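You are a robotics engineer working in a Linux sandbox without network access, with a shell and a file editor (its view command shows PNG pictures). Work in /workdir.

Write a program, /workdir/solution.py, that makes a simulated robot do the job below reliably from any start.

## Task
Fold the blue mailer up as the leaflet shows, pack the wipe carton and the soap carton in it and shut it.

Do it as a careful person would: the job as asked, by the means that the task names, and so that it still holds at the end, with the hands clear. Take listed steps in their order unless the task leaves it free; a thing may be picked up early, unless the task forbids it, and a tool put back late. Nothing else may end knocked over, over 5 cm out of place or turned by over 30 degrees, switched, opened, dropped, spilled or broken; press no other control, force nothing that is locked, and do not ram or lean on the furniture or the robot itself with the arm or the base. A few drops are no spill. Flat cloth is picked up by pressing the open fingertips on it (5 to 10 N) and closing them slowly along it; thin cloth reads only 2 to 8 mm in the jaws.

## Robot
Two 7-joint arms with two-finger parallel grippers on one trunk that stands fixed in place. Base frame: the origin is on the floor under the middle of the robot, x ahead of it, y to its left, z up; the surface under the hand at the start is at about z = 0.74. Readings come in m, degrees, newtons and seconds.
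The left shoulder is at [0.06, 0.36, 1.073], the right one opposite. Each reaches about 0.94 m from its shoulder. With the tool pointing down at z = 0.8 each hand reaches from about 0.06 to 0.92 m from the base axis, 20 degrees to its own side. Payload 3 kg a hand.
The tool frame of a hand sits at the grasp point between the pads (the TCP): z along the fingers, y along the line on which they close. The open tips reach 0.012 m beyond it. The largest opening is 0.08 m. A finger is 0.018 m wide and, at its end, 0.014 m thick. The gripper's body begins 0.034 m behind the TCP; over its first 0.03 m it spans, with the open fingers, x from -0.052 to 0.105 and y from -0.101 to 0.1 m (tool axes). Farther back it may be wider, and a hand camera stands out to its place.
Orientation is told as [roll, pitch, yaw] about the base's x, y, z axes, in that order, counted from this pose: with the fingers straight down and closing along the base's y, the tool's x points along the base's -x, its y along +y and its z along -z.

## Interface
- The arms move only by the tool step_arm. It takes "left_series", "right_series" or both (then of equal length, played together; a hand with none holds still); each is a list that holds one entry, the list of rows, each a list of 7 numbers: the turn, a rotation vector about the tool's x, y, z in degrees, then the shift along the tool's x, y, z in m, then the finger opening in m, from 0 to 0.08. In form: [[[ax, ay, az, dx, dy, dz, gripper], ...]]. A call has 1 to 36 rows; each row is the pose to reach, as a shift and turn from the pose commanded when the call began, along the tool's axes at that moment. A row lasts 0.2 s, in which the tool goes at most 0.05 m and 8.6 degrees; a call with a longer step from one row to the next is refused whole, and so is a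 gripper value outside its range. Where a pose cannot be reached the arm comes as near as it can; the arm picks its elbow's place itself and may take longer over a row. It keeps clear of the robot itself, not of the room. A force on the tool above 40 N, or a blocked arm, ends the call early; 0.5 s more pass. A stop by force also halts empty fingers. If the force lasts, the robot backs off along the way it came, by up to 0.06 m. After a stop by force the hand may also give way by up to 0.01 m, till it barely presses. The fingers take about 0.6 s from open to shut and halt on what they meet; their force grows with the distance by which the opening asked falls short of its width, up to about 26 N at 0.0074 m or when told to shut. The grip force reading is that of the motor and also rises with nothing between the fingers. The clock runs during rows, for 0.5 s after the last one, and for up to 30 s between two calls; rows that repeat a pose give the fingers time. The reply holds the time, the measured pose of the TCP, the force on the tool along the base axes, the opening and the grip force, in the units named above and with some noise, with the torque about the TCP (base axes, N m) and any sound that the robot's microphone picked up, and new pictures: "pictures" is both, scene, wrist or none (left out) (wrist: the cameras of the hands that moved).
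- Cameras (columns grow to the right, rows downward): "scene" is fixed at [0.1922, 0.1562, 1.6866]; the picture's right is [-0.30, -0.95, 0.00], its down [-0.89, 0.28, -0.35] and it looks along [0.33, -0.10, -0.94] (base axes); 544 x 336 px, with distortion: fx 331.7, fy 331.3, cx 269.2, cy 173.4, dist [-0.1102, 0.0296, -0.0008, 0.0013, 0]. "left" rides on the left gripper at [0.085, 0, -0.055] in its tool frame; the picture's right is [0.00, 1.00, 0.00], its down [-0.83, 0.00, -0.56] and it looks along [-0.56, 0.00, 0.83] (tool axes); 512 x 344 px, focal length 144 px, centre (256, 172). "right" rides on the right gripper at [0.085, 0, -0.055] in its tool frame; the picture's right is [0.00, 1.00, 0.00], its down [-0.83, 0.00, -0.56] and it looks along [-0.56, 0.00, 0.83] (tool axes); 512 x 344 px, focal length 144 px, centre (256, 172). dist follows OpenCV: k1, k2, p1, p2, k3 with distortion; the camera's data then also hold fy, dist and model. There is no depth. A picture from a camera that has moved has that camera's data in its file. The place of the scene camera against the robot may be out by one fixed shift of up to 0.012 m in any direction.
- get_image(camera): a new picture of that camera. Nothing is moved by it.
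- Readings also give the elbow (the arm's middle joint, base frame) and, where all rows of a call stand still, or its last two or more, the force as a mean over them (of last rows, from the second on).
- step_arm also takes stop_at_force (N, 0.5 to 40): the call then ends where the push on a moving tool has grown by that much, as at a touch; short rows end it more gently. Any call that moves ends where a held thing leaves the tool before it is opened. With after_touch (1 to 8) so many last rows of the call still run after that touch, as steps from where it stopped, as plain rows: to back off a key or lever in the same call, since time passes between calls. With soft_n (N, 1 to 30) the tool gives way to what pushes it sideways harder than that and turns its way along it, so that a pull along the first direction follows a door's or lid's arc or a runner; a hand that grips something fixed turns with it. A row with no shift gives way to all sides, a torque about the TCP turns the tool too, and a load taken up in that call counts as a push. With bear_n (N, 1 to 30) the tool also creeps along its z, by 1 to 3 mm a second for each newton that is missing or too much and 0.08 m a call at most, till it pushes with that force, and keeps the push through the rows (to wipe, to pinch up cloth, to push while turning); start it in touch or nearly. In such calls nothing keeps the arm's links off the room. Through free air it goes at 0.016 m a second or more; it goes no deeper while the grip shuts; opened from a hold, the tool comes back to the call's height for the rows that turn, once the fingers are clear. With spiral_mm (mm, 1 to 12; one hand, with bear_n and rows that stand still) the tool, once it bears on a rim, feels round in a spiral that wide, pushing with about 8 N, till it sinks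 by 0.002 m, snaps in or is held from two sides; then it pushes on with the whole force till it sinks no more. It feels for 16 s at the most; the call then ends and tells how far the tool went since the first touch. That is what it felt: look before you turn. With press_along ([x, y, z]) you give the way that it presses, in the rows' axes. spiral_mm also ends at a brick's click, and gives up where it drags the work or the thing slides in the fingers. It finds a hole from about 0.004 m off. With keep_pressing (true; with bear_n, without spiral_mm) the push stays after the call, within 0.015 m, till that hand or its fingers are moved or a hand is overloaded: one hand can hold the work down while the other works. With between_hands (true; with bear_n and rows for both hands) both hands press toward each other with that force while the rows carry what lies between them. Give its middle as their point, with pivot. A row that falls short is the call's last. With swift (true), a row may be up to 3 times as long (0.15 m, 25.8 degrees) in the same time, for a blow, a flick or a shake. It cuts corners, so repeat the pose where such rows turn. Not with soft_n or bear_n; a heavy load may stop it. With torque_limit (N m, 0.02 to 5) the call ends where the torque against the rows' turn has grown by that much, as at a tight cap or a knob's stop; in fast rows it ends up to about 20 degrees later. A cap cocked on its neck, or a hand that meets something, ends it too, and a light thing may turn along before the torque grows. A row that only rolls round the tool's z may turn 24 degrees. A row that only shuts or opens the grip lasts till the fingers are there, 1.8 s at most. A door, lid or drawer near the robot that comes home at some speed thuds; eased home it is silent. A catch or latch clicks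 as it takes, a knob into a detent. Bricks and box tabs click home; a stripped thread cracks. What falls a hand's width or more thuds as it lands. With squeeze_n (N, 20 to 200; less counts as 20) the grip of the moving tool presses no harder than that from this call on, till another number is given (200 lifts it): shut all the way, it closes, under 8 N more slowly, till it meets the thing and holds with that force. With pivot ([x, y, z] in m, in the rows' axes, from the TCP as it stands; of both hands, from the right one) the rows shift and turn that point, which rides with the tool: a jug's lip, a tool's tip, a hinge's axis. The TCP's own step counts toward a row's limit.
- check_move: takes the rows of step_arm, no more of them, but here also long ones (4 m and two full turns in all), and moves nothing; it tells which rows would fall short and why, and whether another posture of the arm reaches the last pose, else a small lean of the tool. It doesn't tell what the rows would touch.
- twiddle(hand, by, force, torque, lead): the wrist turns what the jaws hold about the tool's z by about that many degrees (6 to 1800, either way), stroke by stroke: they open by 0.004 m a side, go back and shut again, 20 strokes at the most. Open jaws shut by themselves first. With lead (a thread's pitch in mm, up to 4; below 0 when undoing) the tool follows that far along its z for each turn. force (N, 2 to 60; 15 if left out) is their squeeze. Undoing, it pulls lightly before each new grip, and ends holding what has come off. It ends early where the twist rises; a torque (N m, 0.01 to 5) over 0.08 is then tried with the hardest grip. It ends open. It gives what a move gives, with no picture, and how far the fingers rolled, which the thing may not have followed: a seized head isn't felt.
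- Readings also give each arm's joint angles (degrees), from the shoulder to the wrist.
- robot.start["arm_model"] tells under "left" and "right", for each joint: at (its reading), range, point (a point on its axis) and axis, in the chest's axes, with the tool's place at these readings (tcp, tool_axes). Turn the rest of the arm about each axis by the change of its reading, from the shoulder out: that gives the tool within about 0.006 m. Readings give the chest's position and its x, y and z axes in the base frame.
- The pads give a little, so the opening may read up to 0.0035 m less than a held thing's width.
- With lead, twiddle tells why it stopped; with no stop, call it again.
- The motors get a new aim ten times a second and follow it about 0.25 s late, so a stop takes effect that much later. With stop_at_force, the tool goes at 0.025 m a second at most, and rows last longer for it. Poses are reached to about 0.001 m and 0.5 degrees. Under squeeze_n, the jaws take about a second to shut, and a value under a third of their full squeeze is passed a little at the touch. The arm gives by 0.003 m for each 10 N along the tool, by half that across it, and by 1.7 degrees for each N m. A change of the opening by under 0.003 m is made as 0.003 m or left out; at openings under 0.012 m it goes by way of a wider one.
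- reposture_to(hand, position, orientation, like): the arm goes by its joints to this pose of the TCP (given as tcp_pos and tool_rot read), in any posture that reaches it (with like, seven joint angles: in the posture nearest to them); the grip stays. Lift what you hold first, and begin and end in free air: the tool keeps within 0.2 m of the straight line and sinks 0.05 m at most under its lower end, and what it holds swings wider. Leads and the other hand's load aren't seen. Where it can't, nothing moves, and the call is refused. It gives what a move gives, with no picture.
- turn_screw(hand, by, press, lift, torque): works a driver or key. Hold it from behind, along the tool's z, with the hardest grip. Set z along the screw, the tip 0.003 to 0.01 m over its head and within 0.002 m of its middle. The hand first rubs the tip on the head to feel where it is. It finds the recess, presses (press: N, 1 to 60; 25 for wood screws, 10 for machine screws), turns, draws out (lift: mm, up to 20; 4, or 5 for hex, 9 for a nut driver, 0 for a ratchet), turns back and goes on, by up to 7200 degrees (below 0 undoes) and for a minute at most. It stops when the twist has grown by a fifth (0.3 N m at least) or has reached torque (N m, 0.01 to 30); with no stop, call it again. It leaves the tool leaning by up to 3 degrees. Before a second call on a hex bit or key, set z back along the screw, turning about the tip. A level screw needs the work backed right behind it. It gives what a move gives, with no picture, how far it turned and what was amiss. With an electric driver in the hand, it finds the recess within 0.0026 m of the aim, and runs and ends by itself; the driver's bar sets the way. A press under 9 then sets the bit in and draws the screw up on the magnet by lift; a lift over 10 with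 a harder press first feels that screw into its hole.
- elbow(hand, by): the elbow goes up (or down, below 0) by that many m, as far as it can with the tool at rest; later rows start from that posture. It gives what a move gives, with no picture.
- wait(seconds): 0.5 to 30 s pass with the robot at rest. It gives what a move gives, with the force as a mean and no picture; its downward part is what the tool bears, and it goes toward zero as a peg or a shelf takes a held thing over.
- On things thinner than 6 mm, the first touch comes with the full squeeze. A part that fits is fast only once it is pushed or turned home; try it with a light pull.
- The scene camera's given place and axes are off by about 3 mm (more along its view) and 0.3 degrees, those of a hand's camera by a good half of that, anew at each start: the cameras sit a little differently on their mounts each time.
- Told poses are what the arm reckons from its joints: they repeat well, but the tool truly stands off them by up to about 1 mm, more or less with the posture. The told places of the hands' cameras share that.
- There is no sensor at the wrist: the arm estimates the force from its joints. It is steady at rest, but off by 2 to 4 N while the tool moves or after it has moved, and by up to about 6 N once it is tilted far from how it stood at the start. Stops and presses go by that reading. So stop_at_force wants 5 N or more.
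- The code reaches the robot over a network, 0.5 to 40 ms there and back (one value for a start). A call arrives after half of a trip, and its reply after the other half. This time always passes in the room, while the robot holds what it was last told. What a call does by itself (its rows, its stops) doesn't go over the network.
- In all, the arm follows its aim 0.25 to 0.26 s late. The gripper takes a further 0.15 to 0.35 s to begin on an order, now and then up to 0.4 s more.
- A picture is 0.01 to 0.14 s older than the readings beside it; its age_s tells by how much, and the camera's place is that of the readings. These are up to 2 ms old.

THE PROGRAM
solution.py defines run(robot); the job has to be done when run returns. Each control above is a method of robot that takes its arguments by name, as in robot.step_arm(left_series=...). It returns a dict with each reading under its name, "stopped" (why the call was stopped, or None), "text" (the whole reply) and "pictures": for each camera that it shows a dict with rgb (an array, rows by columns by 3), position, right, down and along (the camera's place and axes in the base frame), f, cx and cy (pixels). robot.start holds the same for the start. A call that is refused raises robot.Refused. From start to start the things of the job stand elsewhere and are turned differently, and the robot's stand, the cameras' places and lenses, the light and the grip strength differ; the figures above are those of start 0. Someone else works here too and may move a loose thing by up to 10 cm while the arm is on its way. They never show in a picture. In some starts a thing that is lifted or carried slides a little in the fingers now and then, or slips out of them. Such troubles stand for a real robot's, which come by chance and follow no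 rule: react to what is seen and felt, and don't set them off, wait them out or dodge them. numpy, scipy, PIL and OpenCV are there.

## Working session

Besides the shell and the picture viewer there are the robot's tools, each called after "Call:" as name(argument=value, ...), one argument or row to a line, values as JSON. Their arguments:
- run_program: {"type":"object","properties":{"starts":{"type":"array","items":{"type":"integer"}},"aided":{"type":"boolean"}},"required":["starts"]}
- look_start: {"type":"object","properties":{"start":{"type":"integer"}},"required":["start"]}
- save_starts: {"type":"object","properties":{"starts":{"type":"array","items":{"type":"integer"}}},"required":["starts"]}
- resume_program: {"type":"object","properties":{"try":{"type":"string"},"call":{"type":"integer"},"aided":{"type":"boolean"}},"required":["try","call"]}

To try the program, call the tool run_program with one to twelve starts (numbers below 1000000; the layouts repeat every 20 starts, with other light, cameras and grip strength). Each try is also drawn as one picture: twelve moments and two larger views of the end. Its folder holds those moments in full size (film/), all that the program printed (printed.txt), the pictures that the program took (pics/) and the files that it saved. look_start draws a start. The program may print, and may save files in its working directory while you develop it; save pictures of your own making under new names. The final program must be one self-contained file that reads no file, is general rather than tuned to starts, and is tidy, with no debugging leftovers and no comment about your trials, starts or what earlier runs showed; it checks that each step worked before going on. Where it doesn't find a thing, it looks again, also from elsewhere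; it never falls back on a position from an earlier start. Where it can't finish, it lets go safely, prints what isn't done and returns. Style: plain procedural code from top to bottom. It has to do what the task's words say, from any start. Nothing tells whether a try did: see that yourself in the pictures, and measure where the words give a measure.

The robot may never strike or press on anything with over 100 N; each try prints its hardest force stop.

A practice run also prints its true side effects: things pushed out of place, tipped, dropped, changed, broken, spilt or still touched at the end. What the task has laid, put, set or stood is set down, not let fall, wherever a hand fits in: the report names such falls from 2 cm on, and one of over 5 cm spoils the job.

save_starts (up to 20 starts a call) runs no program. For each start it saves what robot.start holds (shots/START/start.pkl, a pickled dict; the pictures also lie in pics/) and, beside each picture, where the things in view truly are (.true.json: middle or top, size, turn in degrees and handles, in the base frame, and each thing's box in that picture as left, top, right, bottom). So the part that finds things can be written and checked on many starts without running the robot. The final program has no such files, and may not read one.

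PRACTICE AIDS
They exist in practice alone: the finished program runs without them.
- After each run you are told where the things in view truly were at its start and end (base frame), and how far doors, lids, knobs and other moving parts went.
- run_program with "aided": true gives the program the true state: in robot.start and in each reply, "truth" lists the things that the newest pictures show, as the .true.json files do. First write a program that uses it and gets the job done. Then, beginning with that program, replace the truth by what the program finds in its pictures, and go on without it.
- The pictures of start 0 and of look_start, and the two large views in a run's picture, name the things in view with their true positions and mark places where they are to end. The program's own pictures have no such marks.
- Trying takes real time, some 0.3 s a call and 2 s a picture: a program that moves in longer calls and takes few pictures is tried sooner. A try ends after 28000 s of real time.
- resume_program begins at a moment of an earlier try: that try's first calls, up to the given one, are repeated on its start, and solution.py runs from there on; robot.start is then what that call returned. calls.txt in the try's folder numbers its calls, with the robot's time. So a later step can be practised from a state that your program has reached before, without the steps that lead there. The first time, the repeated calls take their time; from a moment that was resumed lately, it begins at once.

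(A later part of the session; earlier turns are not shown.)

View /workdir/v/a.png

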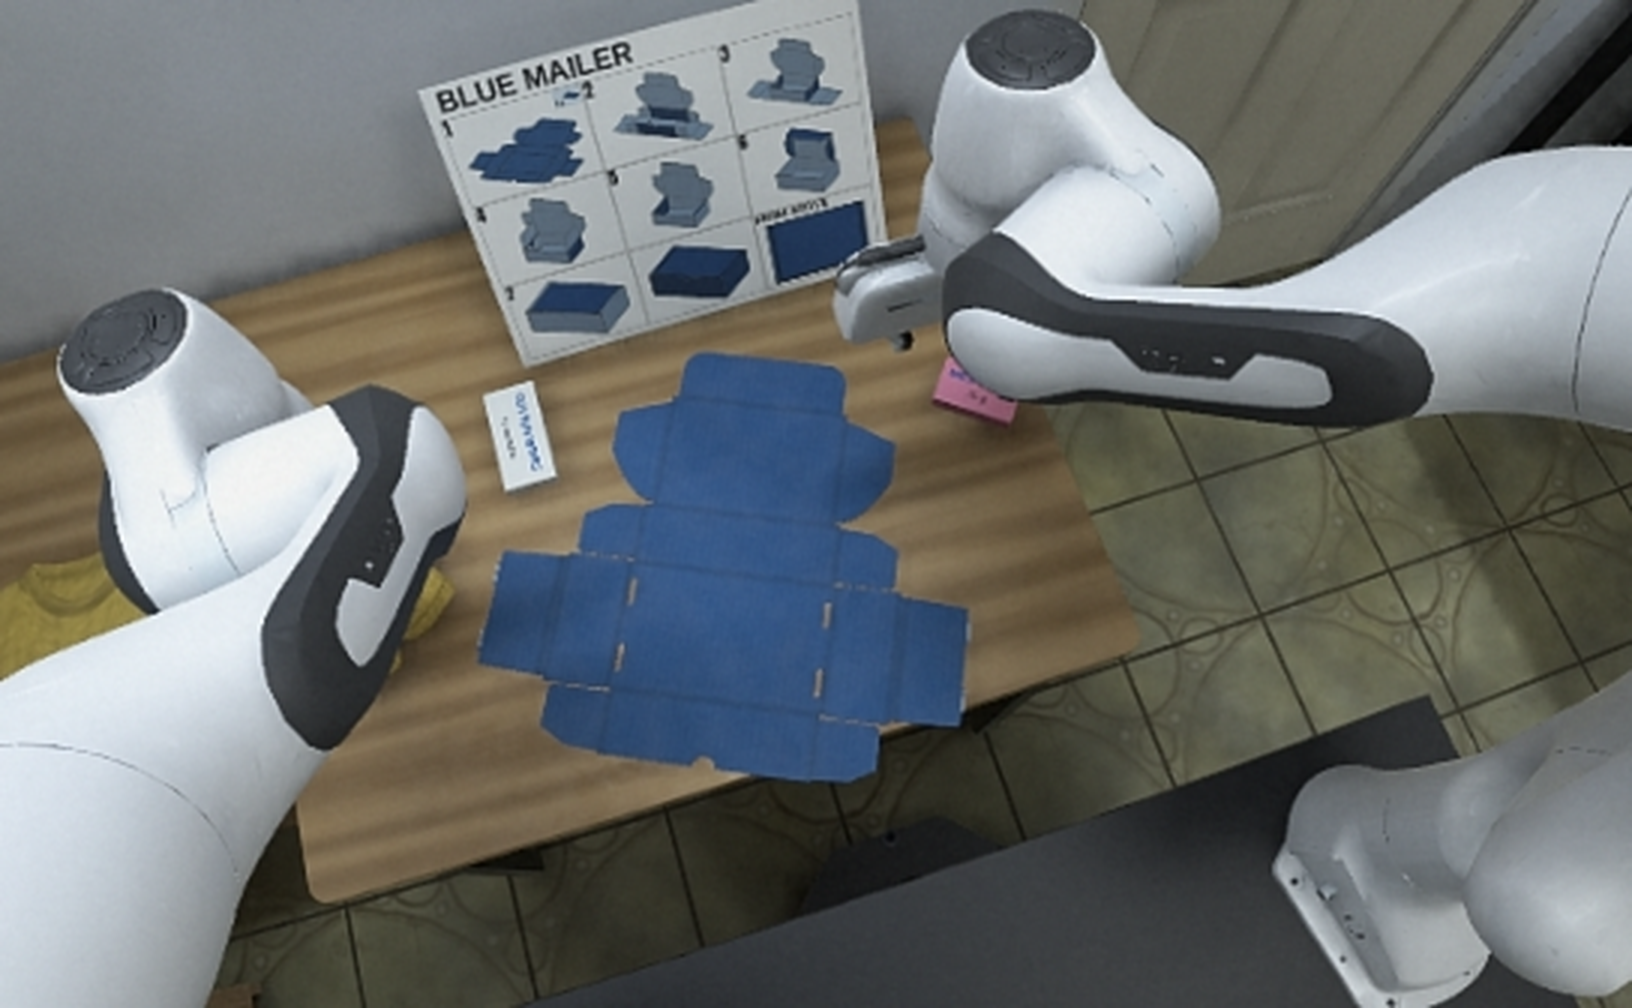

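View /workdir/v/all.png

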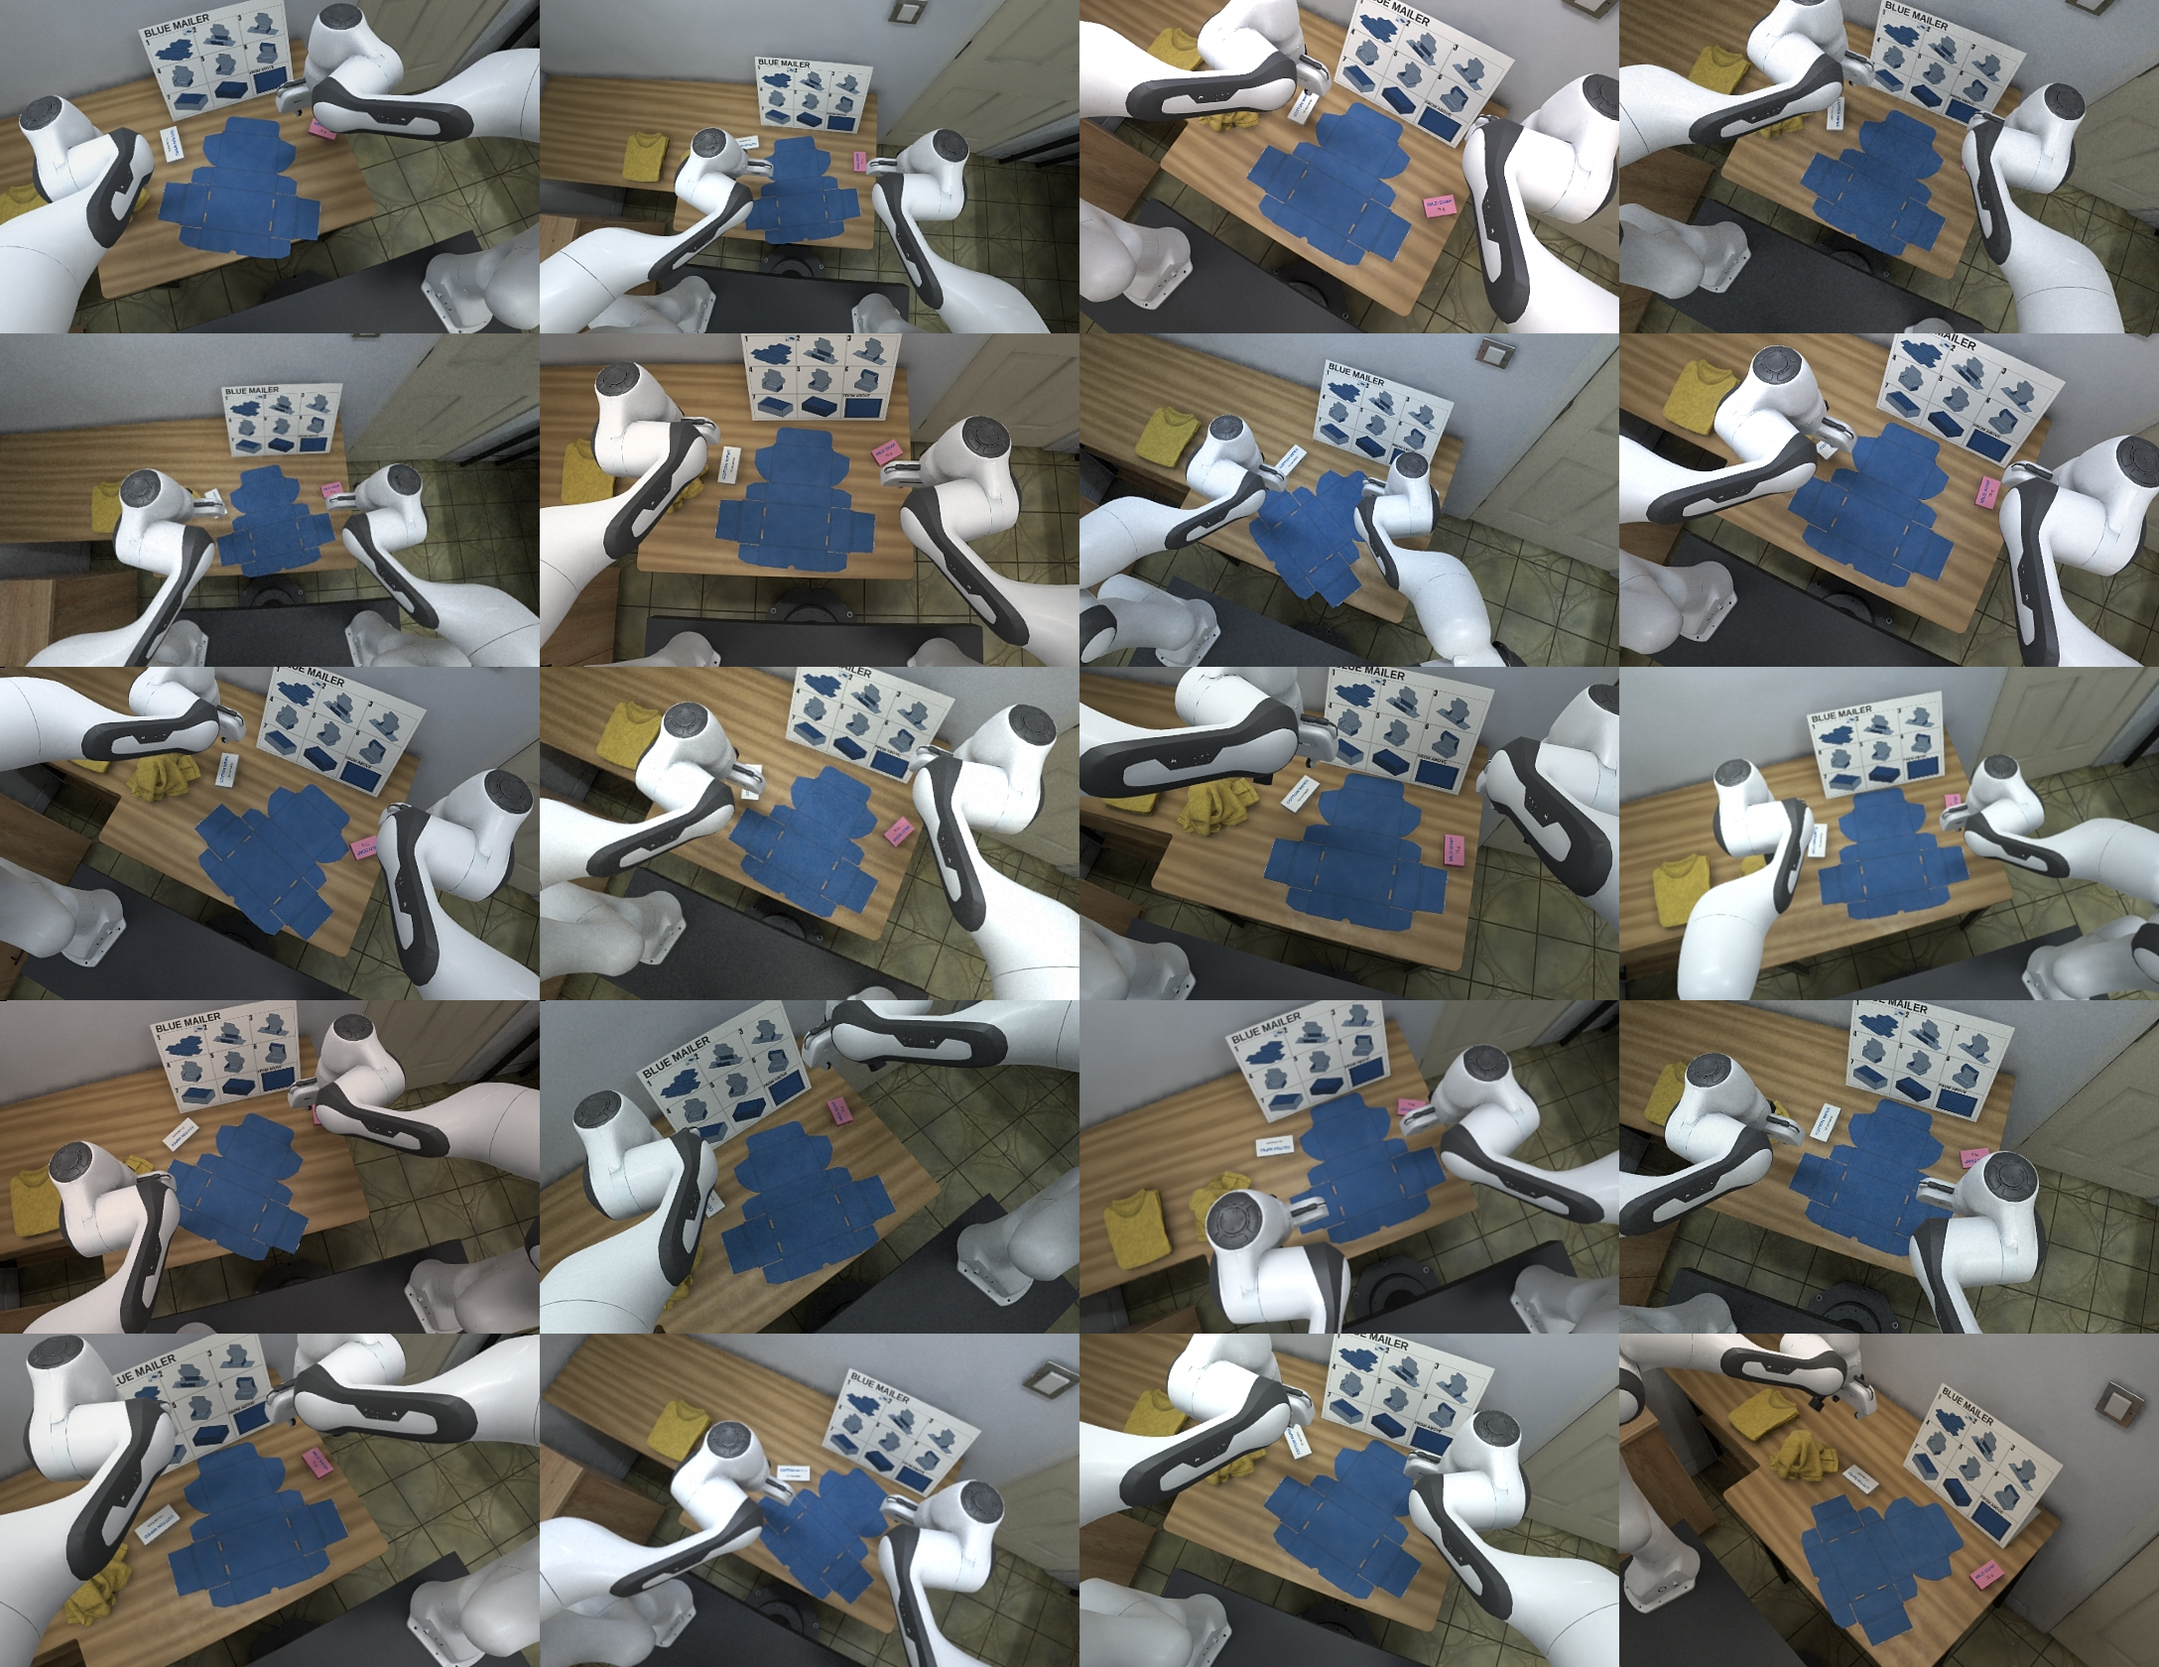

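```bash
cd /workdir; cat > tab.py <<'E'
import json,pickle,numpy as np
np.set_printoptions(precision=4,suppress=True,linewidth=200)
acc={}
for i in range(20):
    T={}
    for c in ('scene','left','right'):
        for t in json.load(open(f'shots/{i}/pics/000_{c}.true.json'))['things']: T[t['name']]=t
    s=pickle.load(open(f'shots/{i}/start.pkl','rb'))
    m=T['blue mailer']
    print(i,m['centre'],m['size'],m['yaw'],m['foot_top_z'],'W',T['wipe carton']['centre'],T['wipe carton']['size'],T['wipe carton']['yaw'],'S',T['soap carton']['centre'],T['soap carton']['size'],T['soap carton']['yaw'],s['chest position'],s['chest axes'][0], [k for k in T if 'mailer' not in k and 'carton' not in k])
    print('    ',s['left_tcp_pos'],s['right_tcp_pos'],s['pictures']['scene']['position'],s['pictures']['scene']['f'],s['pictures']['left']['f'],s['pictures']['right']['f'])
    a=np.radians(m['yaw']+90); R=np.array([[np.cos(a),-np.sin(a),0],[np.sin(a),np.cos(a),0],[0,0,1]])
    for k,t in T.items():
        for f in ('centre','pivot','top'):
            if f in t: acc.setdefault((k,f),[]).append(R.T@(np.array(t[f])-m['centre']))
        if 'handles' in t:
            for j,h in enumerate(t['handles']): acc.setdefault((k,'h%d'%j),[]).append(R.T@(np.array(h)-m['centre']))
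        if 'axis' in t: acc.setdefault((k,'axis'),[]).append(R.T@np.array(t['axis']))
        if 'shut_open' in t: acc.setdefault((k,'so'),[]).append(t['shut_open']+[t['now']])
for k in sorted(acc): print(k,len(acc[k]),np.mean(acc[k],0),np.std(acc[k],0))
E
python3 tab.py; python3 -c "
import importlib
for m in 'numpy scipy cv2 PIL matplotlib mujoco numba'.split():
    try: print(m,importlib.import_module(m).__version__)
    except Exception as e: print(m,'no')
"; which gcc g++ cc
```

```text
0 [0.433, 0.154, 0.741] [0.206, 0.128, 0.003] -115.0 [0.74, 0.743] W [0.698, 0.298, 0.749] [0.115, 0.054, 0.018] -179.0 S [0.604, -0.175, 0.749] [0.085, 0.052, 0.018] -128.0 [0.0, -0.0, 1.073] [1.0, 0.0004, 0.0] ['yellow t-shirt']
     [0.5345, 0.4011, 0.9905] [0.5572, -0.0942, 1.0046] [0.1922 0.1562 1.6866] 331.7 144.5 144.5
1 [0.437, -0.04, 0.741] [0.206, 0.128, 0.003] -78.0 [0.74, 0.743] W [0.692, 0.226, 0.749] [0.115, 0.054, 0.018] 105.0 S [0.655, -0.265, 0.749] [0.085, 0.052, 0.018] 4.0 [0.0001, 0.0001, 1.0729] [1.0, 0.0004, 0.0] ['yellow t-shirt']
     [0.5246, 0.1485, 0.9939] [0.5428, -0.3146, 1.0448] [ 0.3897 -0.0606  1.7359] 243.5 144.5 144.5
2 [0.413, 0.049, 0.741] [0.206, 0.128, 0.003] -89.0 [0.74, 0.743] W [0.625, 0.256, 0.749] [0.115, 0.054, 0.018] 5.0 S [0.554, -0.228, 0.749] [0.085, 0.052, 0.018] -51.0 [0.0001, 0.0001, 1.0729] [1.0, 0.0004, 0.0] ['yellow t-shirt']
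     [0.569, 0.2223, 1.0052] [0.5942, -0.2605, 1.0705] [ 0.2802 -0.084   1.6891] 349.3 144.5 144.5
3 [0.379, -0.013, 0.741] [0.206, 0.128, 0.003] -94.0 [0.74, 0.743] W [0.594, 0.215, 0.749] [0.115, 0.054, 0.018] -157.0 S [0.636, -0.253, 0.749] [0.085, 0.052, 0.018] 11.0 [0.0001, 0.0001, 1.0732] [1.0, 0.0, 0.0] ['yellow t-shirt']
     [0.5988, 0.1681, 1.0585] [0.608, -0.2665, 1.0202] [ 0.3158 -0.0832  1.7503] 320.0 144.5 144.5
4 [0.432, -0.017, 0.741] [0.206, 0.128, 0.003] -80.0 [0.74, 0.743] W [0.589, 0.221, 0.749] [0.115, 0.054, 0.018] -157.0 S [0.623, -0.259, 0.749] [0.085, 0.052, 0.018] -78.0 [-0.0002, -0.0001, 1.0729] [1.0, 0.0, 0.0] ['yellow t-shirt']
     [0.4983, 0.2249, 1.072] [0.5112, -0.255, 1.0012] [0.3898 0.0128 1.7291] 245.7 144.5 144.5
5 [0.448, 0.064, 0.741] [0.206, 0.128, 0.003] -94.0 [0.74, 0.743] W [0.629, 0.271, 0.749] [0.115, 0.054, 0.018] -6.0 S [0.682, -0.211, 0.749] [0.085, 0.052, 0.018] -59.0 [-0.0, 0.0001, 1.0729] [1.0, 0.0, 0.0] ['yellow t-shirt']
     [0.5991, 0.3215, 1.0169] [0.5142, -0.2199, 1.0269] [0.3223 0.0206 1.7438] 341.5 144.5 144.5
6 [0.433, 0.148, 0.741] [0.206, 0.128, 0.003] -119.0 [0.74, 0.743] W [0.678, 0.304, 0.749] [0.115, 0.054, 0.018] -16.0 S [0.684, -0.187, 0.749] [0.085, 0.052, 0.018] 9.0 [0.0001, 0.0, 1.0728] [1.0, 0.0004, 0.0] []
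     [0.4762, 0.2813, 1.0374] [0.5607, -0.1008, 0.9922] [ 0.1562 -0.105   2.0652] 418.7 144.5 144.5
7 [0.411, 0.022, 0.741] [0.206, 0.128, 0.003] -90.0 [0.74, 0.743] W [0.592, 0.223, 0.749] [0.115, 0.054, 0.018] -19.0 S [0.639, -0.241, 0.749] [0.085, 0.052, 0.018] 6.0 [0.0001, -0.0, 1.0729] [1.0, 0.0004, 0.0] ['yellow t-shirt']
     [0.5241, 0.1962, 0.9953] [0.5757, -0.292, 1.0608] [ 0.3406 -0.0642  1.7308] 354.3 144.5 144.5
8 [0.384, -0.018, 0.741] [0.206, 0.128, 0.003] -110.0 [0.74, 0.743] W [0.623, 0.216, 0.749] [0.115, 0.054, 0.018] 15.0 S [0.57, -0.274, 0.749] [0.085, 0.052, 0.018] 134.0 [0.0001, -0.0001, 1.0731] [1.0, 0.0, 0.0] ['yellow t-shirt']
     [0.6059, 0.2286, 0.9852] [0.5229, -0.3187, 1.046] [ 0.2458 -0.1099  1.7075] 332.9 144.5 144.5
9 [0.39, 0.02, 0.741] [0.206, 0.128, 0.003] -96.0 [0.74, 0.743] W [0.553, 0.263, 0.749] [0.115, 0.054, 0.018] 18.0 S [0.586, -0.223, 0.749] [0.085, 0.052, 0.018] 156.0 [-0.0001, -0.0, 1.0729] [1.0, 0.0004, 0.0] ['yellow t-shirt']
     [0.4834, 0.2498, 0.9901] [0.6357, -0.2207, 1.0647] [ 0.3244 -0.0165  1.727 ] 321.2 144.5 144.5
10 [0.424, -0.037, 0.741] [0.206, 0.128, 0.003] -87.0 [0.74, 0.743] W [0.615, 0.174, 0.749] [0.115, 0.054, 0.018] -20.0 S [0.552, -0.275, 0.749] [0.085, 0.052, 0.018] 7.0 [0.0, 0.0001, 1.073] [1.0, 0.0, 0.0] []
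     [0.5167, 0.127, 1.0697] [0.53, -0.3298, 1.0457] [ 0.1415 -0.1069  1.6333] 361.1 144.5 144.5
11 [0.474, 0.008, 0.741] [0.206, 0.128, 0.003] -95.0 [0.74, 0.743] W [0.648, 0.214, 0.749] [0.115, 0.054, 0.018] -17.0 S [0.648, -0.253, 0.749] [0.085, 0.052, 0.018] 167.0 [0.0, 0.0001, 1.0731] [1.0, 0.0004, 0.0] ['yellow t-shirt']
     [0.5569, 0.2978, 1.0773] [0.4769, -0.2145, 0.9965] [0.0962 0.1421 2.004 ] 418.7 144.5 144.5
12 [0.441, 0.17, 0.741] [0.206, 0.128, 0.003] -128.0 [0.74, 0.743] W [0.703, 0.28, 0.749] [0.115, 0.054, 0.018] 122.0 S [0.67, -0.184, 0.749] [0.085, 0.052, 0.018] 168.0 [-0.0001, -0.0001, 1.0731] [1.0, 0.0, 0.0] ['yellow t-shirt']
     [0.4518, 0.3595, 1.0108] [0.5915, -0.1332, 0.9913] [0.2423 0.1186 1.7347] 331.0 144.5 144.5
13 [0.399, -0.024, 0.741] [0.206, 0.128, 0.003] -105.0 [0.74, 0.743] W [0.624, 0.166, 0.749] [0.115, 0.054, 0.018] 2.0 S [0.621, -0.3, 0.749] [0.085, 0.052, 0.018] -15.0 [0.0, 0.0002, 1.0732] [1.0, 0.0004, 0.0] ['yellow t-shirt']
     [0.5943, 0.1952, 1.0107] [0.5969, -0.2565, 1.071] [0.2223 0.1138 1.6976] 359.3 144.5 144.5
14 [0.52, 0.01, 0.741] [0.206, 0.128, 0.003] -90.0 [0.74, 0.743] W [0.744, 0.233, 0.749] [0.115, 0.054, 0.018] 77.0 S [0.713, -0.208, 0.749] [0.085, 0.052, 0.018] 64.0 [0.0, 0.0001, 1.0732] [1.0, 0.0, 0.0] []
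     [0.4838, 0.2336, 1.0517] [0.59, -0.1764, 0.9886] [0.4324 0.1043 1.7189] 326.8 144.5 144.5
15 [0.521, 0.033, 0.741] [0.206, 0.128, 0.003] -94.0 [0.74, 0.743] W [0.698, 0.233, 0.749] [0.115, 0.054, 0.018] -3.0 S [0.724, -0.223, 0.749] [0.085, 0.052, 0.018] 115.0 [0.0001, -0.0, 1.0732] [1.0, 0.0004, 0.0] ['yellow t-shirt']
     [0.553, 0.2826, 0.9796] [0.5115, -0.1799, 1.0169] [ 0.3685 -0.0679  1.7152] 346.7 144.5 144.5
16 [0.418, -0.028, 0.741] [0.206, 0.128, 0.003] -97.0 [0.74, 0.743] W [0.588, 0.191, 0.749] [0.115, 0.054, 0.018] 104.0 S [0.556, -0.284, 0.749] [0.085, 0.052, 0.018] -175.0 [-0.0001, 0.0, 1.0729] [1.0, 0.0004, 0.0] []
     [0.5989, 0.1422, 1.0652] [0.5554, -0.2244, 1.035] [0.1961 0.0546 1.6659] 359.5 144.5 144.5
17 [0.458, 0.027, 0.741] [0.206, 0.128, 0.003] -109.0 [0.74, 0.743] W [0.642, 0.2, 0.749] [0.115, 0.054, 0.018] -64.0 S [0.648, -0.26, 0.749] [0.085, 0.052, 0.018] -12.0 [-0.0, -0.0001, 1.0731] [1.0, 0.0004, 0.0] ['yellow t-shirt']
     [0.4964, 0.2109, 1.0288] [0.5797, -0.1793, 1.0431] [0.388  0.0116 1.7292] 289.3 144.5 144.5
18 [0.419, 0.086, 0.741] [0.206, 0.128, 0.003] -104.0 [0.74, 0.743] W [0.641, 0.313, 0.749] [0.115, 0.054, 0.018] 44.0 S [0.57, -0.182, 0.749] [0.085, 0.052, 0.018] 164.0 [0.0001, -0.0, 1.073] [1.0, 0.0004, 0.0] []
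     [0.5419, 0.2836, 1.0763] [0.5506, -0.1142, 0.984] [0.2494 0.014  1.6994] 346.7 144.5 144.5
19 [0.449, 0.003, 0.741] [0.206, 0.128, 0.003] -109.0 [0.74, 0.743] W [0.65, 0.205, 0.749] [0.115, 0.054, 0.018] 92.0 S [0.677, -0.283, 0.749] [0.085, 0.052, 0.018] -10.0 [-0.0, -0.0, 1.0729] [1.0, 0.0004, 0.0] ['yellow t-shirt']
     [0.6538, 0.241, 1.0451] [0.4461, -0.7398, 0.979] [ 0.1562 -0.41    1.8212] 418.7 144.5 144.5
('blue mailer', 'centre') 20 [0. 0. 0.] [0. 0. 0.]
('blue mailer back wall', 'axis') 15 [-0.0012 -1.0004  0.    ] [0.0056 0.0026 0.    ]
('blue mailer back wall', 'centre') 15 [ 0.0958 -0.0002  0.    ] [0.0005 0.0007 0.    ]
('blue mailer back wall', 'pivot') 15 [ 0.064  -0.0003  0.    ] [0.0002 0.0006 0.    ]
('blue mailer back wall', 'so') 15 [90.  0.  0.] [0. 0. 0.]
('blue mailer front wall', 'axis') 6 [0.0034 1.001  0.    ] [0.006  0.0031 0.    ]
('blue mailer front wall', 'centre') 6 [-0.095  0.     0.   ] [0.0004 0.0006 0.    ]
('blue mailer front wall', 'pivot') 6 [-0.0641  0.0002  0.    ] [0.0004 0.0005 0.    ]
('blue mailer front wall', 'so') 6 [90.  0.  0.] [0. 0. 0.]
('blue mailer inside', 'top') 20 [ 0.004  -0.0001  0.002 ] [0.0003 0.0004 0.    ]
('blue mailer left back ear', 'axis') 18 [1.0001 0.0007 0.    ] [0.0026 0.0055 0.    ]
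('blue mailer left back ear', 'centre') 18 [0.0941 0.1285 0.    ] [0.0007 0.0006 0.    ]
('blue mailer left back ear', 'h0') 18 [0.0901 0.1518 0.    ] [0.0009 0.0007 0.    ]
('blue mailer left back ear', 'pivot') 18 [0.0961 0.0998 0.    ] [0.0006 0.0006 0.    ]
('blue mailer left back ear', 'so') 18 [90.  0.  0.] [0. 0. 0.]
('blue mailer left front ear', 'axis') 13 [1.0004 0.0004 0.    ] [0.0023 0.0058 0.    ]
('blue mailer left front ear', 'centre') 13 [-0.094   0.1286  0.    ] [0.0007 0.0006 0.    ]
('blue mailer left front ear', 'h0') 13 [-0.0903  0.1518  0.    ] [0.0008 0.0007 0.    ]
('blue mailer left front ear', 'pivot') 13 [-0.0963  0.1001  0.    ] [0.0007 0.0005 0.    ]
('blue mailer left front ear', 'so') 13 [90.  0.  0.] [0. 0. 0.]
('blue mailer left inner wall', 'axis') 20 [1.0003 0.0001 0.    ] [0.0027 0.0059 0.    ]
('blue mailer left inner wall', 'centre') 20 [0.0002 0.204  0.    ] [0.0012 0.0004 0.    ]
('blue mailer left inner wall', 'h0') 20 [-0.      0.2272  0.    ] [0.0013 0.0005 0.    ]
('blue mailer left inner wall', 'pivot') 20 [-0.0001  0.1729  0.    ] [0.001  0.0003 0.    ]
('blue mailer left inner wall', 'so') 20 [90.  0.  0.] [0. 0. 0.]
('blue mailer left lid wing', 'axis') 13 [0.9996 0.0008 0.    ] [0.0026 0.0057 0.    ]
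('blue mailer left lid wing', 'centre') 13 [0.1908 0.1152 0.    ] [0.0007 0.001  0.    ]
('blue mailer left lid wing', 'h0') 13 [0.2042 0.1377 0.    ] [0.0008 0.001  0.    ]
('blue mailer left lid wing', 'pivot') 13 [0.1877 0.0918 0.    ] [0.0006 0.001  0.    ]
('blue mailer left lid wing', 'so') 13 [90.  0.  0.] [0. 0. 0.]
('blue mailer left outer wall', 'axis') 17 [1.0001 0.0001 0.    ] [0.0025 0.0051 0.    ]
('blue mailer left outer wall', 'centre') 17 [-0.      0.1349  0.    ] [0.0008 0.0003 0.    ]
('blue mailer left outer wall', 'pivot') 17 [0.    0.103 0.   ] [0.0006 0.0004 0.    ]
('blue mailer left outer wall', 'so') 17 [90.  0.  0.] [0. 0. 0.]
('blue mailer left wall top', 'axis') 20 [1.0003 0.0001 0.    ] [0.0027 0.0059 0.    ]
('blue mailer left wall top', 'centre') 20 [0.     0.1697 0.    ] [0.001  0.0004 0.    ]
('blue mailer left wall top', 'pivot') 20 [0.0001 0.1661 0.    ] [0.0009 0.0004 0.    ]
('blue mailer left wall top', 'so') 20 [90.  0.  0.] [0. 0. 0.]
('blue mailer lid', 'axis') 17 [-0.0004 -1.0004  0.    ] [0.0059 0.0025 0.    ]
('blue mailer lid', 'centre') 17 [ 0.1895 -0.0002  0.0001] [0.0004 0.0011 0.0002]
('blue mailer lid', 'pivot') 17 [ 0.127  -0.0002  0.    ] [0.0003 0.0009 0.    ]
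('blue mailer lid', 'so') 17 [90.  0.  0.] [0. 0. 0.]
('blue mailer right back ear', 'axis') 16 [-1.0005 -0.0008  0.    ] [0.0027 0.0061 0.    ]
('blue mailer right back ear', 'centre') 16 [ 0.0943 -0.1287  0.    ] [0.0009 0.0007 0.    ]
('blue mailer right back ear', 'h0') 16 [ 0.0902 -0.152   0.    ] [0.0009 0.0007 0.    ]
('blue mailer right back ear', 'pivot') 16 [ 0.0964 -0.1     0.    ] [0.0006 0.0007 0.    ]
('blue mailer right back ear', 'so') 16 [90.  0.  0.] [0. 0. 0.]
('blue mailer right front ear', 'axis') 5 [-1.0007  0.0011  0.    ] [0.0034 0.0071 0.    ]
('blue mailer right front ear', 'centre') 5 [-0.0941 -0.1286  0.    ] [0.0007 0.0004 0.    ]
('blue mailer right front ear', 'h0') 5 [-0.09   -0.1523  0.    ] [0.0006 0.0005 0.    ]
('blue mailer right front ear', 'pivot') 5 [-0.0962 -0.1003  0.    ] [0.0003 0.0005 0.    ]
('blue mailer right front ear', 'so') 5 [90.  0.  0.] [0. 0. 0.]
('blue mailer right inner wall', 'axis') 12 [-1.0004 -0.0008  0.    ] [0.0025 0.0056 0.    ]
('blue mailer right inner wall', 'centre') 12 [ 0.0001 -0.2043  0.    ] [0.0007 0.0003 0.    ]
('blue mailer right inner wall', 'h0') 12 [ 0.0002 -0.2274  0.    ] [0.0008 0.0004 0.    ]
('blue mailer right inner wall', 'pivot') 12 [ 0.     -0.1733  0.    ] [0.0007 0.0003 0.    ]
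('blue mailer right inner wall', 'so') 12 [90.  0.  0.] [0. 0. 0.]
('blue mailer right lid wing', 'axis') 16 [-1.0004  0.0003  0.    ] [0.0027 0.006  0.    ]
('blue mailer right lid wing', 'centre') 16 [ 0.1907 -0.1159  0.0001] [0.0007 0.0012 0.0002]
('blue mailer right lid wing', 'h0') 16 [ 0.2043 -0.1382  0.0001] [0.0008 0.0012 0.0002]
('blue mailer right lid wing', 'pivot') 16 [ 0.1879 -0.0923  0.0001] [0.0006 0.001  0.0002]
('blue mailer right lid wing', 'so') 16 [90.  0.  0.] [0. 0. 0.]
('blue mailer right outer wall', 'axis') 8 [-1.0002  0.0006  0.    ] [0.003  0.0058 0.    ]
('blue mailer right outer wall', 'centre') 8 [ 0.     -0.1352  0.    ] [0.0006 0.0002 0.    ]
('blue mailer right outer wall', 'pivot') 8 [ 0.0001 -0.1032  0.    ] [0.0003 0.0002 0.    ]
('blue mailer right outer wall', 'so') 8 [90.  0.  0.] [0. 0. 0.]
('blue mailer right wall top', 'axis') 13 [-1.0007 -0.0008  0.    ] [0.0026 0.006  0.    ]
('blue mailer right wall top', 'centre') 13 [ 0.0003 -0.1699  0.    ] [0.0009 0.0004 0.    ]
('blue mailer right wall top', 'pivot') 13 [ 0.0002 -0.1664  0.    ] [0.0008 0.0004 0.    ]
('blue mailer right wall top', 'so') 13 [90.  0.  0.] [0. 0. 0.]
('blue mailer tuck flap', 'axis') 10 [ 0.0012 -1.0007  0.    ] [0.0055 0.002  0.    ]
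('blue mailer tuck flap', 'centre') 10 [0.2798 0.0001 0.0001] [0.0003 0.0012 0.0003]
('blue mailer tuck flap', 'h0') 10 [ 0.2996 -0.      0.0001] [0.0003 0.0012 0.0003]
('blue mailer tuck flap', 'pivot') 10 [ 0.2515 -0.0002  0.0001] [0.0004 0.0012 0.0003]
('blue mailer tuck flap', 'so') 10 [90.  0.  0.] [0. 0. 0.]
('mailer leaflet', 'centre') 4 [0.4331 0.0455 0.132 ] [0.0109 0.0681 0.    ]
('soap carton', 'centre') 20 [ 0.2366 -0.2258  0.008 ] [0.0739 0.0351 0.    ]
('wipe carton', 'centre') 20 [0.1728 0.2338 0.008 ] [0.0421 0.0263 0.    ]
('yellow t-shirt', 'centre') 15 [0.0628 0.3993 0.031 ] [0.0853 0.0255 0.    ]
numpy 2.3.5
scipy 1.16.1
cv2 4.12.0
PIL 12.3.0
matplotlib no
mujoco 3.10.0
numba nowhich: no gcc in (/usr/local/sbin:/usr/local/bin:/usr/sbin:/usr/bin:/sbin:/bin)
which: no g++ in (/usr/local/sbin:/usr/local/bin:/usr/sbin:/usr/bin:/sbin:/bin)
which: no cc in (/usr/local/sbin:/usr/local/bin:/usr/sbin:/usr/bin:/sbin:/bin)
```

Call:
look_start(
  start=5,
)

```text
t: 0.0
left_tcp_pos: [0.5991, 0.3215, 1.0169]
left_tool_rot: [0.0, 0.0, 0.0]
left_ft_force: [0.0, 0.0, 0.0]
left_moment: [0.0, 0.0, 0.0]
left_width: 0.0799
left_gripper_force: 0.0
left_joint angles: [5.4, 2.2, -1.3, 124.2, 0.1, 53.6, 4.0]
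left_elbow: [0.1539, 0.353, 1.3862]
right_tcp_pos: [0.5142, -0.2199, 1.0269]
right_tool_rot: [0.0, 0.0, 0.0]
right_ft_force: [0.0, 0.0, 0.0]
right_moment: [0.0, 0.0, 0.0]
right_width: 0.0799
right_gripper_force: 0.0
right_joint angles: [11.3, -9.3, 5.7, 136.1, 1.2, 53.2, 16.3]
right_elbow: [0.0879, -0.346, 1.398]
chest position: [-0.0, 0.0001, 1.0729]
chest axes: [[1.0, 0.0, 0.0], [0.0, 1.0, 0.0], [0.0, 0.0, 1.0]]
pictures: runs/002_start5/pics/000_scene.png, runs/002_start5/pics/000_right.png, runs/002_start5/pics/000_left.png
```

```bash
cd /workdir; grep -l leaflet shots/*/pics/*.true.json | while read f; do python3 -c "
import json,sys
for t in json.load(open('$f'))['things']:
    if 'leaflet' in t['name']: print('$f',t)
"; done; python3 -c "
from PIL import Image
im=Image.open('shots/5/pics/000_right.png'); im.resize((1536,1032),Image.LANCZOS).save('v/a.png')
im=Image.open('shots/10/pics/000_scene.png').crop((240,0,440,140)); im.resize((1400,980),Image.LANCZOS).save('v/b.png')
"
```

```text
shots/19/pics/000_left.true.json {'name': 'mailer leaflet', 'centre': [0.881, -0.057, 0.873], 'size': [0.42, 0.193, 0.265], 'yaw': -92.0, 'tilt': 0, 'foot_top_z': [0.74, 1.005], 'box': [0, 163, 231, 298]}
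shots/19/pics/000_right.true.json {'name': 'mailer leaflet', 'centre': [0.881, -0.057, 0.873], 'size': [0.42, 0.193, 0.265], 'yaw': -92.0, 'tilt': 0, 'foot_top_z': [0.74, 1.005], 'box': [378, 226, 512, 297]}
shots/19/pics/000_scene.true.json {'name': 'mailer leaflet', 'centre': [0.881, -0.057, 0.873], 'size': [0.42, 0.193, 0.265], 'yaw': -92.0, 'tilt': 0, 'foot_top_z': [0.74, 1.005], 'box': [286, 50, 447, 217]}
shots/2/pics/000_left.true.json {'name': 'mailer leaflet', 'centre': [0.835, 0.014, 0.873], 'size': [0.42, 0.193, 0.265], 'yaw': -92.0, 'tilt': 0, 'foot_top_z': [0.74, 1.005], 'box': [55, 182, 258, 287]}
shots/2/pics/000_right.true.json {'name': 'mailer leaflet', 'centre': [0.835, 0.014, 0.873], 'size': [0.42, 0.193, 0.265], 'yaw': -92.0, 'tilt': 0, 'foot_top_z': [0.74, 1.005], 'box': [273, 162, 477, 287]}
shots/2/pics/000_scene.true.json {'name': 'mailer leaflet', 'centre': [0.835, 0.014, 0.873], 'size': [0.42, 0.193, 0.265], 'yaw': -92.0, 'tilt': 0, 'foot_top_z': [0.74, 1.005], 'box': [256, -11, 441, 150]}
shots/3/pics/000_left.true.json {'name': 'mailer leaflet', 'centre': [0.829, -0.038, 0.873], 'size': [0.42, 0.193, 0.265], 'yaw': -90.0, 'tilt': 0, 'foot_top_z': [0.74, 1.005], 'box': [54, 163, 259, 292]}
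shots/3/pics/000_right.true.json {'name': 'mailer leaflet', 'centre': [0.829, -0.038, 0.873], 'size': [0.42, 0.193, 0.265], 'yaw': -90.0, 'tilt': 0, 'foot_top_z': [0.74, 1.005], 'box': [262, 167, 486, 292]}
shots/3/pics/000_scene.true.json {'name': 'mailer leaflet', 'centre': [0.829, -0.038, 0.873], 'size': [0.42, 0.193, 0.265], 'yaw': -90.0, 'tilt': 0, 'foot_top_z': [0.74, 1.005], 'box': [253, -3, 412, 127]}
shots/8/pics/000_left.true.json {'name': 'mailer leaflet', 'centre': [0.836, -0.04, 0.873], 'size': [0.42, 0.193, 0.265], 'yaw': -90.0, 'tilt': 0, 'foot_top_z': [0.74, 1.005], 'box': [0, 177, 239, 301]}
shots/8/pics/000_right.true.json {'name': 'mailer leaflet', 'centre': [0.836, -0.04, 0.873], 'size': [0.42, 0.193, 0.265], 'yaw': -90.0, 'tilt': 0, 'foot_top_z': [0.74, 1.005], 'box': [273, 187, 456, 289]}
shots/8/pics/000_scene.true.json {'name': 'mailer leaflet', 'centre': [0.836, -0.04, 0.873], 'size': [0.42, 0.193, 0.265], 'yaw': -90.0, 'tilt': 0, 'foot_top_z': [0.74, 1.005], 'box': [258, -10, 432, 133]}
```

View /workdir/v/a.png

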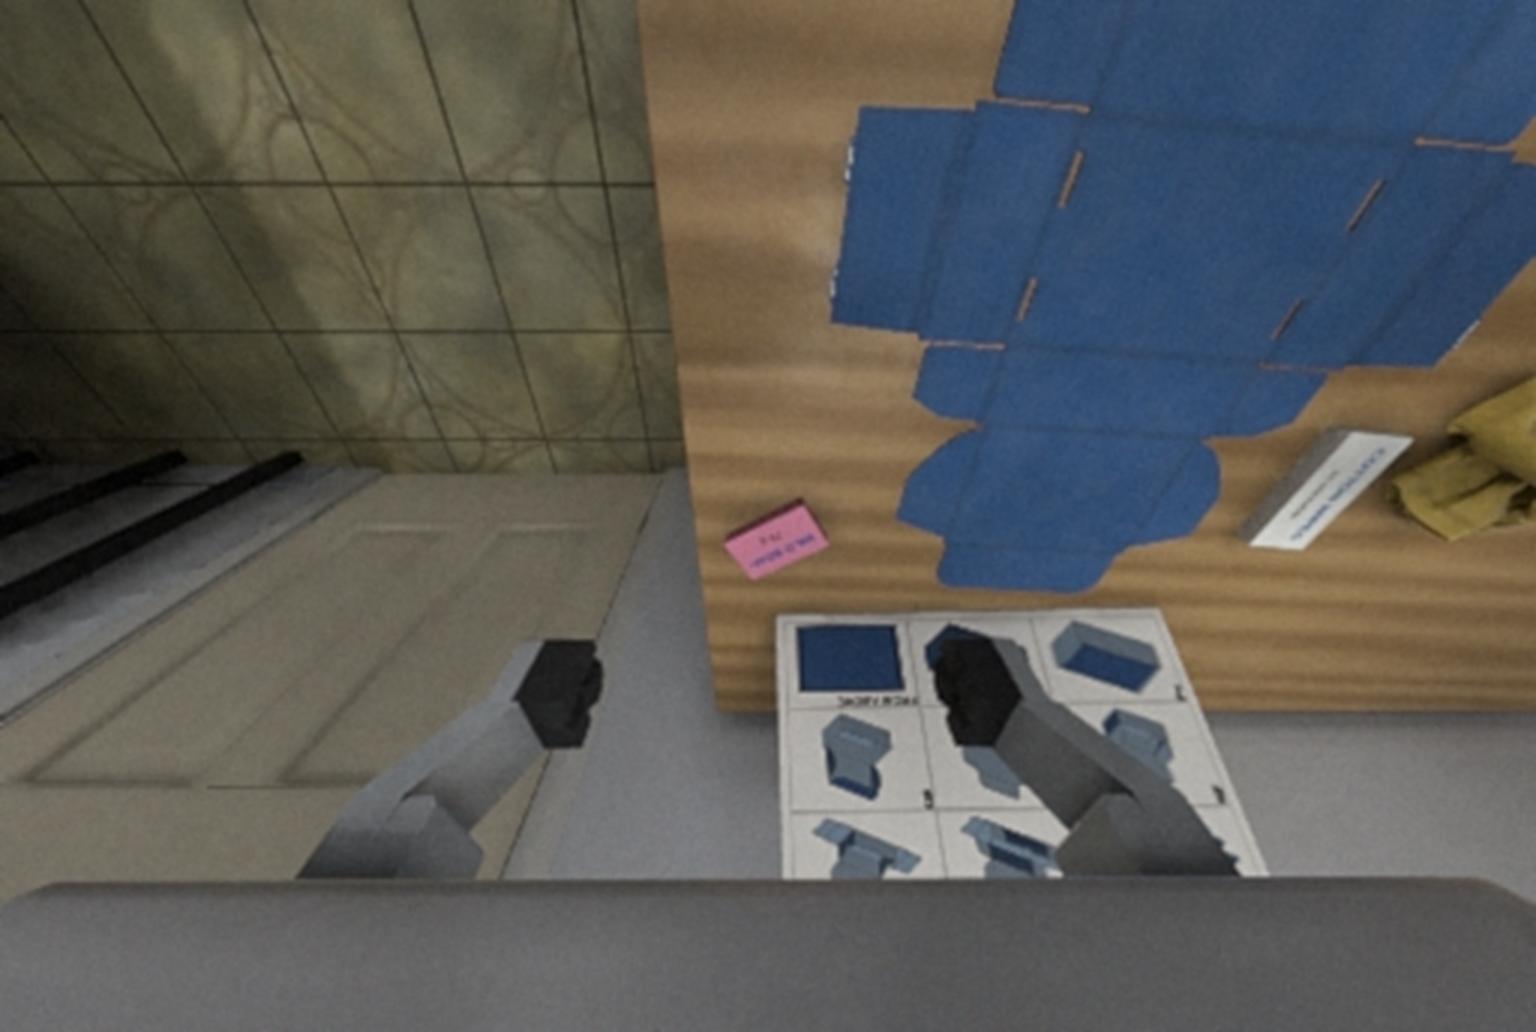

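```bash
cd /workdir; cat > lib0.py <<'E'
import numpy as np, cv2, pickle
from scipy.spatial.transform import Rotation as Rot
np.set_printoptions(precision=4, suppress=True, linewidth=200)
R0 = np.diag([-1.0, 1.0, -1.0])
S = {}
def rpy(r=0, p=0, y=0):
    return Rot.from_euler('xyz', [r, p, y], degrees=True).as_matrix() @ R0
def begin(robot):
    S['robot'] = robot; S['last'] = robot.start
    for h in ('left', 'right'):
        sync(h); S[h][2] = float(np.clip(robot.start[h + '_width'], 0, .08))
def sync(h):
    r = S['last']; g = S[h][2] if h in S else .08
    S[h] = [np.array(r[h + '_tcp_pos'], float), rpy(*r[h + '_tool_rot']), g]
def path(h, ways, v=.04, w=8.0):
    """ways: list of (p,R,g) ; None keeps"""
    p, R, g = S[h]; out = []
    for wp in ways:
        q = p if wp[0] is None else np.array(wp[0], float); Q = R if len(wp) < 2 or wp[1] is None else wp[1]
        k = g if len(wp) < 3 or wp[2] is None else wp[2]
        vv = wp[3] if len(wp) > 3 else v
        rv = Rot.from_matrix(R.T @ Q).as_rotvec()
        n = int(max(1, np.ceil(np.linalg.norm(q - p) / vv - 1e-6), np.ceil(np.degrees(np.linalg.norm(rv)) / w - 1e-6)))
        for i in range(1, n + 1):
            out.append((p + (q - p) * i / n, R @ Rot.from_rotvec(rv * i / n).as_matrix(), k))
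        p, R, g = q, Q, k
    return out
def play(left=None, right=None, **kw):
    P = {h: list(x) for h, x in (('left', left), ('right', right)) if x}
    n = max(len(x) for x in P.values())
    for h in P: P[h] += [P[h][-1]] * (n - len(P[h]))
    pics = kw.pop('pictures', None)
    for a in range(0, n, 36):
        args = dict(kw)
        if pics and a + 36 >= n: args['pictures'] = pics
        for h in P:
            p, R, g = S[h]
            args[h + '_series'] = [[[*map(float, Rot.from_matrix(R.T @ Q).as_rotvec(degrees=True)), *map(float, R.T @ (q - p)), float(k)] for q, Q, k in P[h][a:a + 36]]]
        r = S['last'] = S['robot'].step_arm(**args)
        for h in P: S[h] = list(P[h][a:a + 36][-1])
        if r['stopped']:
            print('STOP', r['stopped'])
            for h in P: sync(h)
            break
    return r
def go(left=None, right=None, v=.04, w=8.0, **kw):
    return play(path('left', left, v, w) if left else None, path('right', right, v, w) if right else None, **kw)
def snap(cam):
    r = S['robot'].get_image(camera=cam); return r
def show(tag='', hands=('left', 'right')):
    r = S['last']
    print(tag, 't=%.1f' % r['t'], *[f"| {h[0]} {np.array(r[h+'_tcp_pos'])} e{np.round(1000*(np.array(r[h+'_tcp_pos'])-S[h][0]),1)} {r[h+'_tool_rot']} F{r[h+'_ft_force']} w{r[h+'_width']}" for h in hands])
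E
cat > e1.py <<'E'
def run(robot):
    begin(robot)
    r = go(left=[((.45,.3,1.0),rpy())], right=[((.6,-.1,1.0),rpy(0,-40,0))]); print(r['text']); print(r.keys())
    for z,x in ((.955,.78),(.85,.735)):
        for y in ((-.1,.014,.13) if z>.9 else (.13,.014,-.1)):
            go(right=[((x,y,z),rpy(0,-40,0))]); show(); r=snap('right')
    print(r.keys()); print(r['text'])
    go(right=[((.6,-.1,1.0),rpy(0,-40,0))])
    for x,y in ((.66,.05),(.53,-.05),(.40,-.10),(.33,-.05),(.33,.05)):
        go(right=[((x,y,.80),rpy(0,20,0))]); show(); snap('right')
    go(right=[((.5,-.15,.95),rpy(0,0,0))])
    go(left=[((.55,.12,1.0),rpy(0,0,0),0.0)], right=[((.55,-.06,1.03),rpy(0,-65,90),.08)]); show(); snap('right')
    go(left=[((.55,.08,1.0),rpy(0,0,-90),0.0)]); show(); snap('right')
    go(left=[((.55,.08,1.0),rpy(0,0,-90),0.08)]); show(); snap('right'); snap('scene')
E
cat lib0.py e1.py > solution.py
```

```text
(no output)
```

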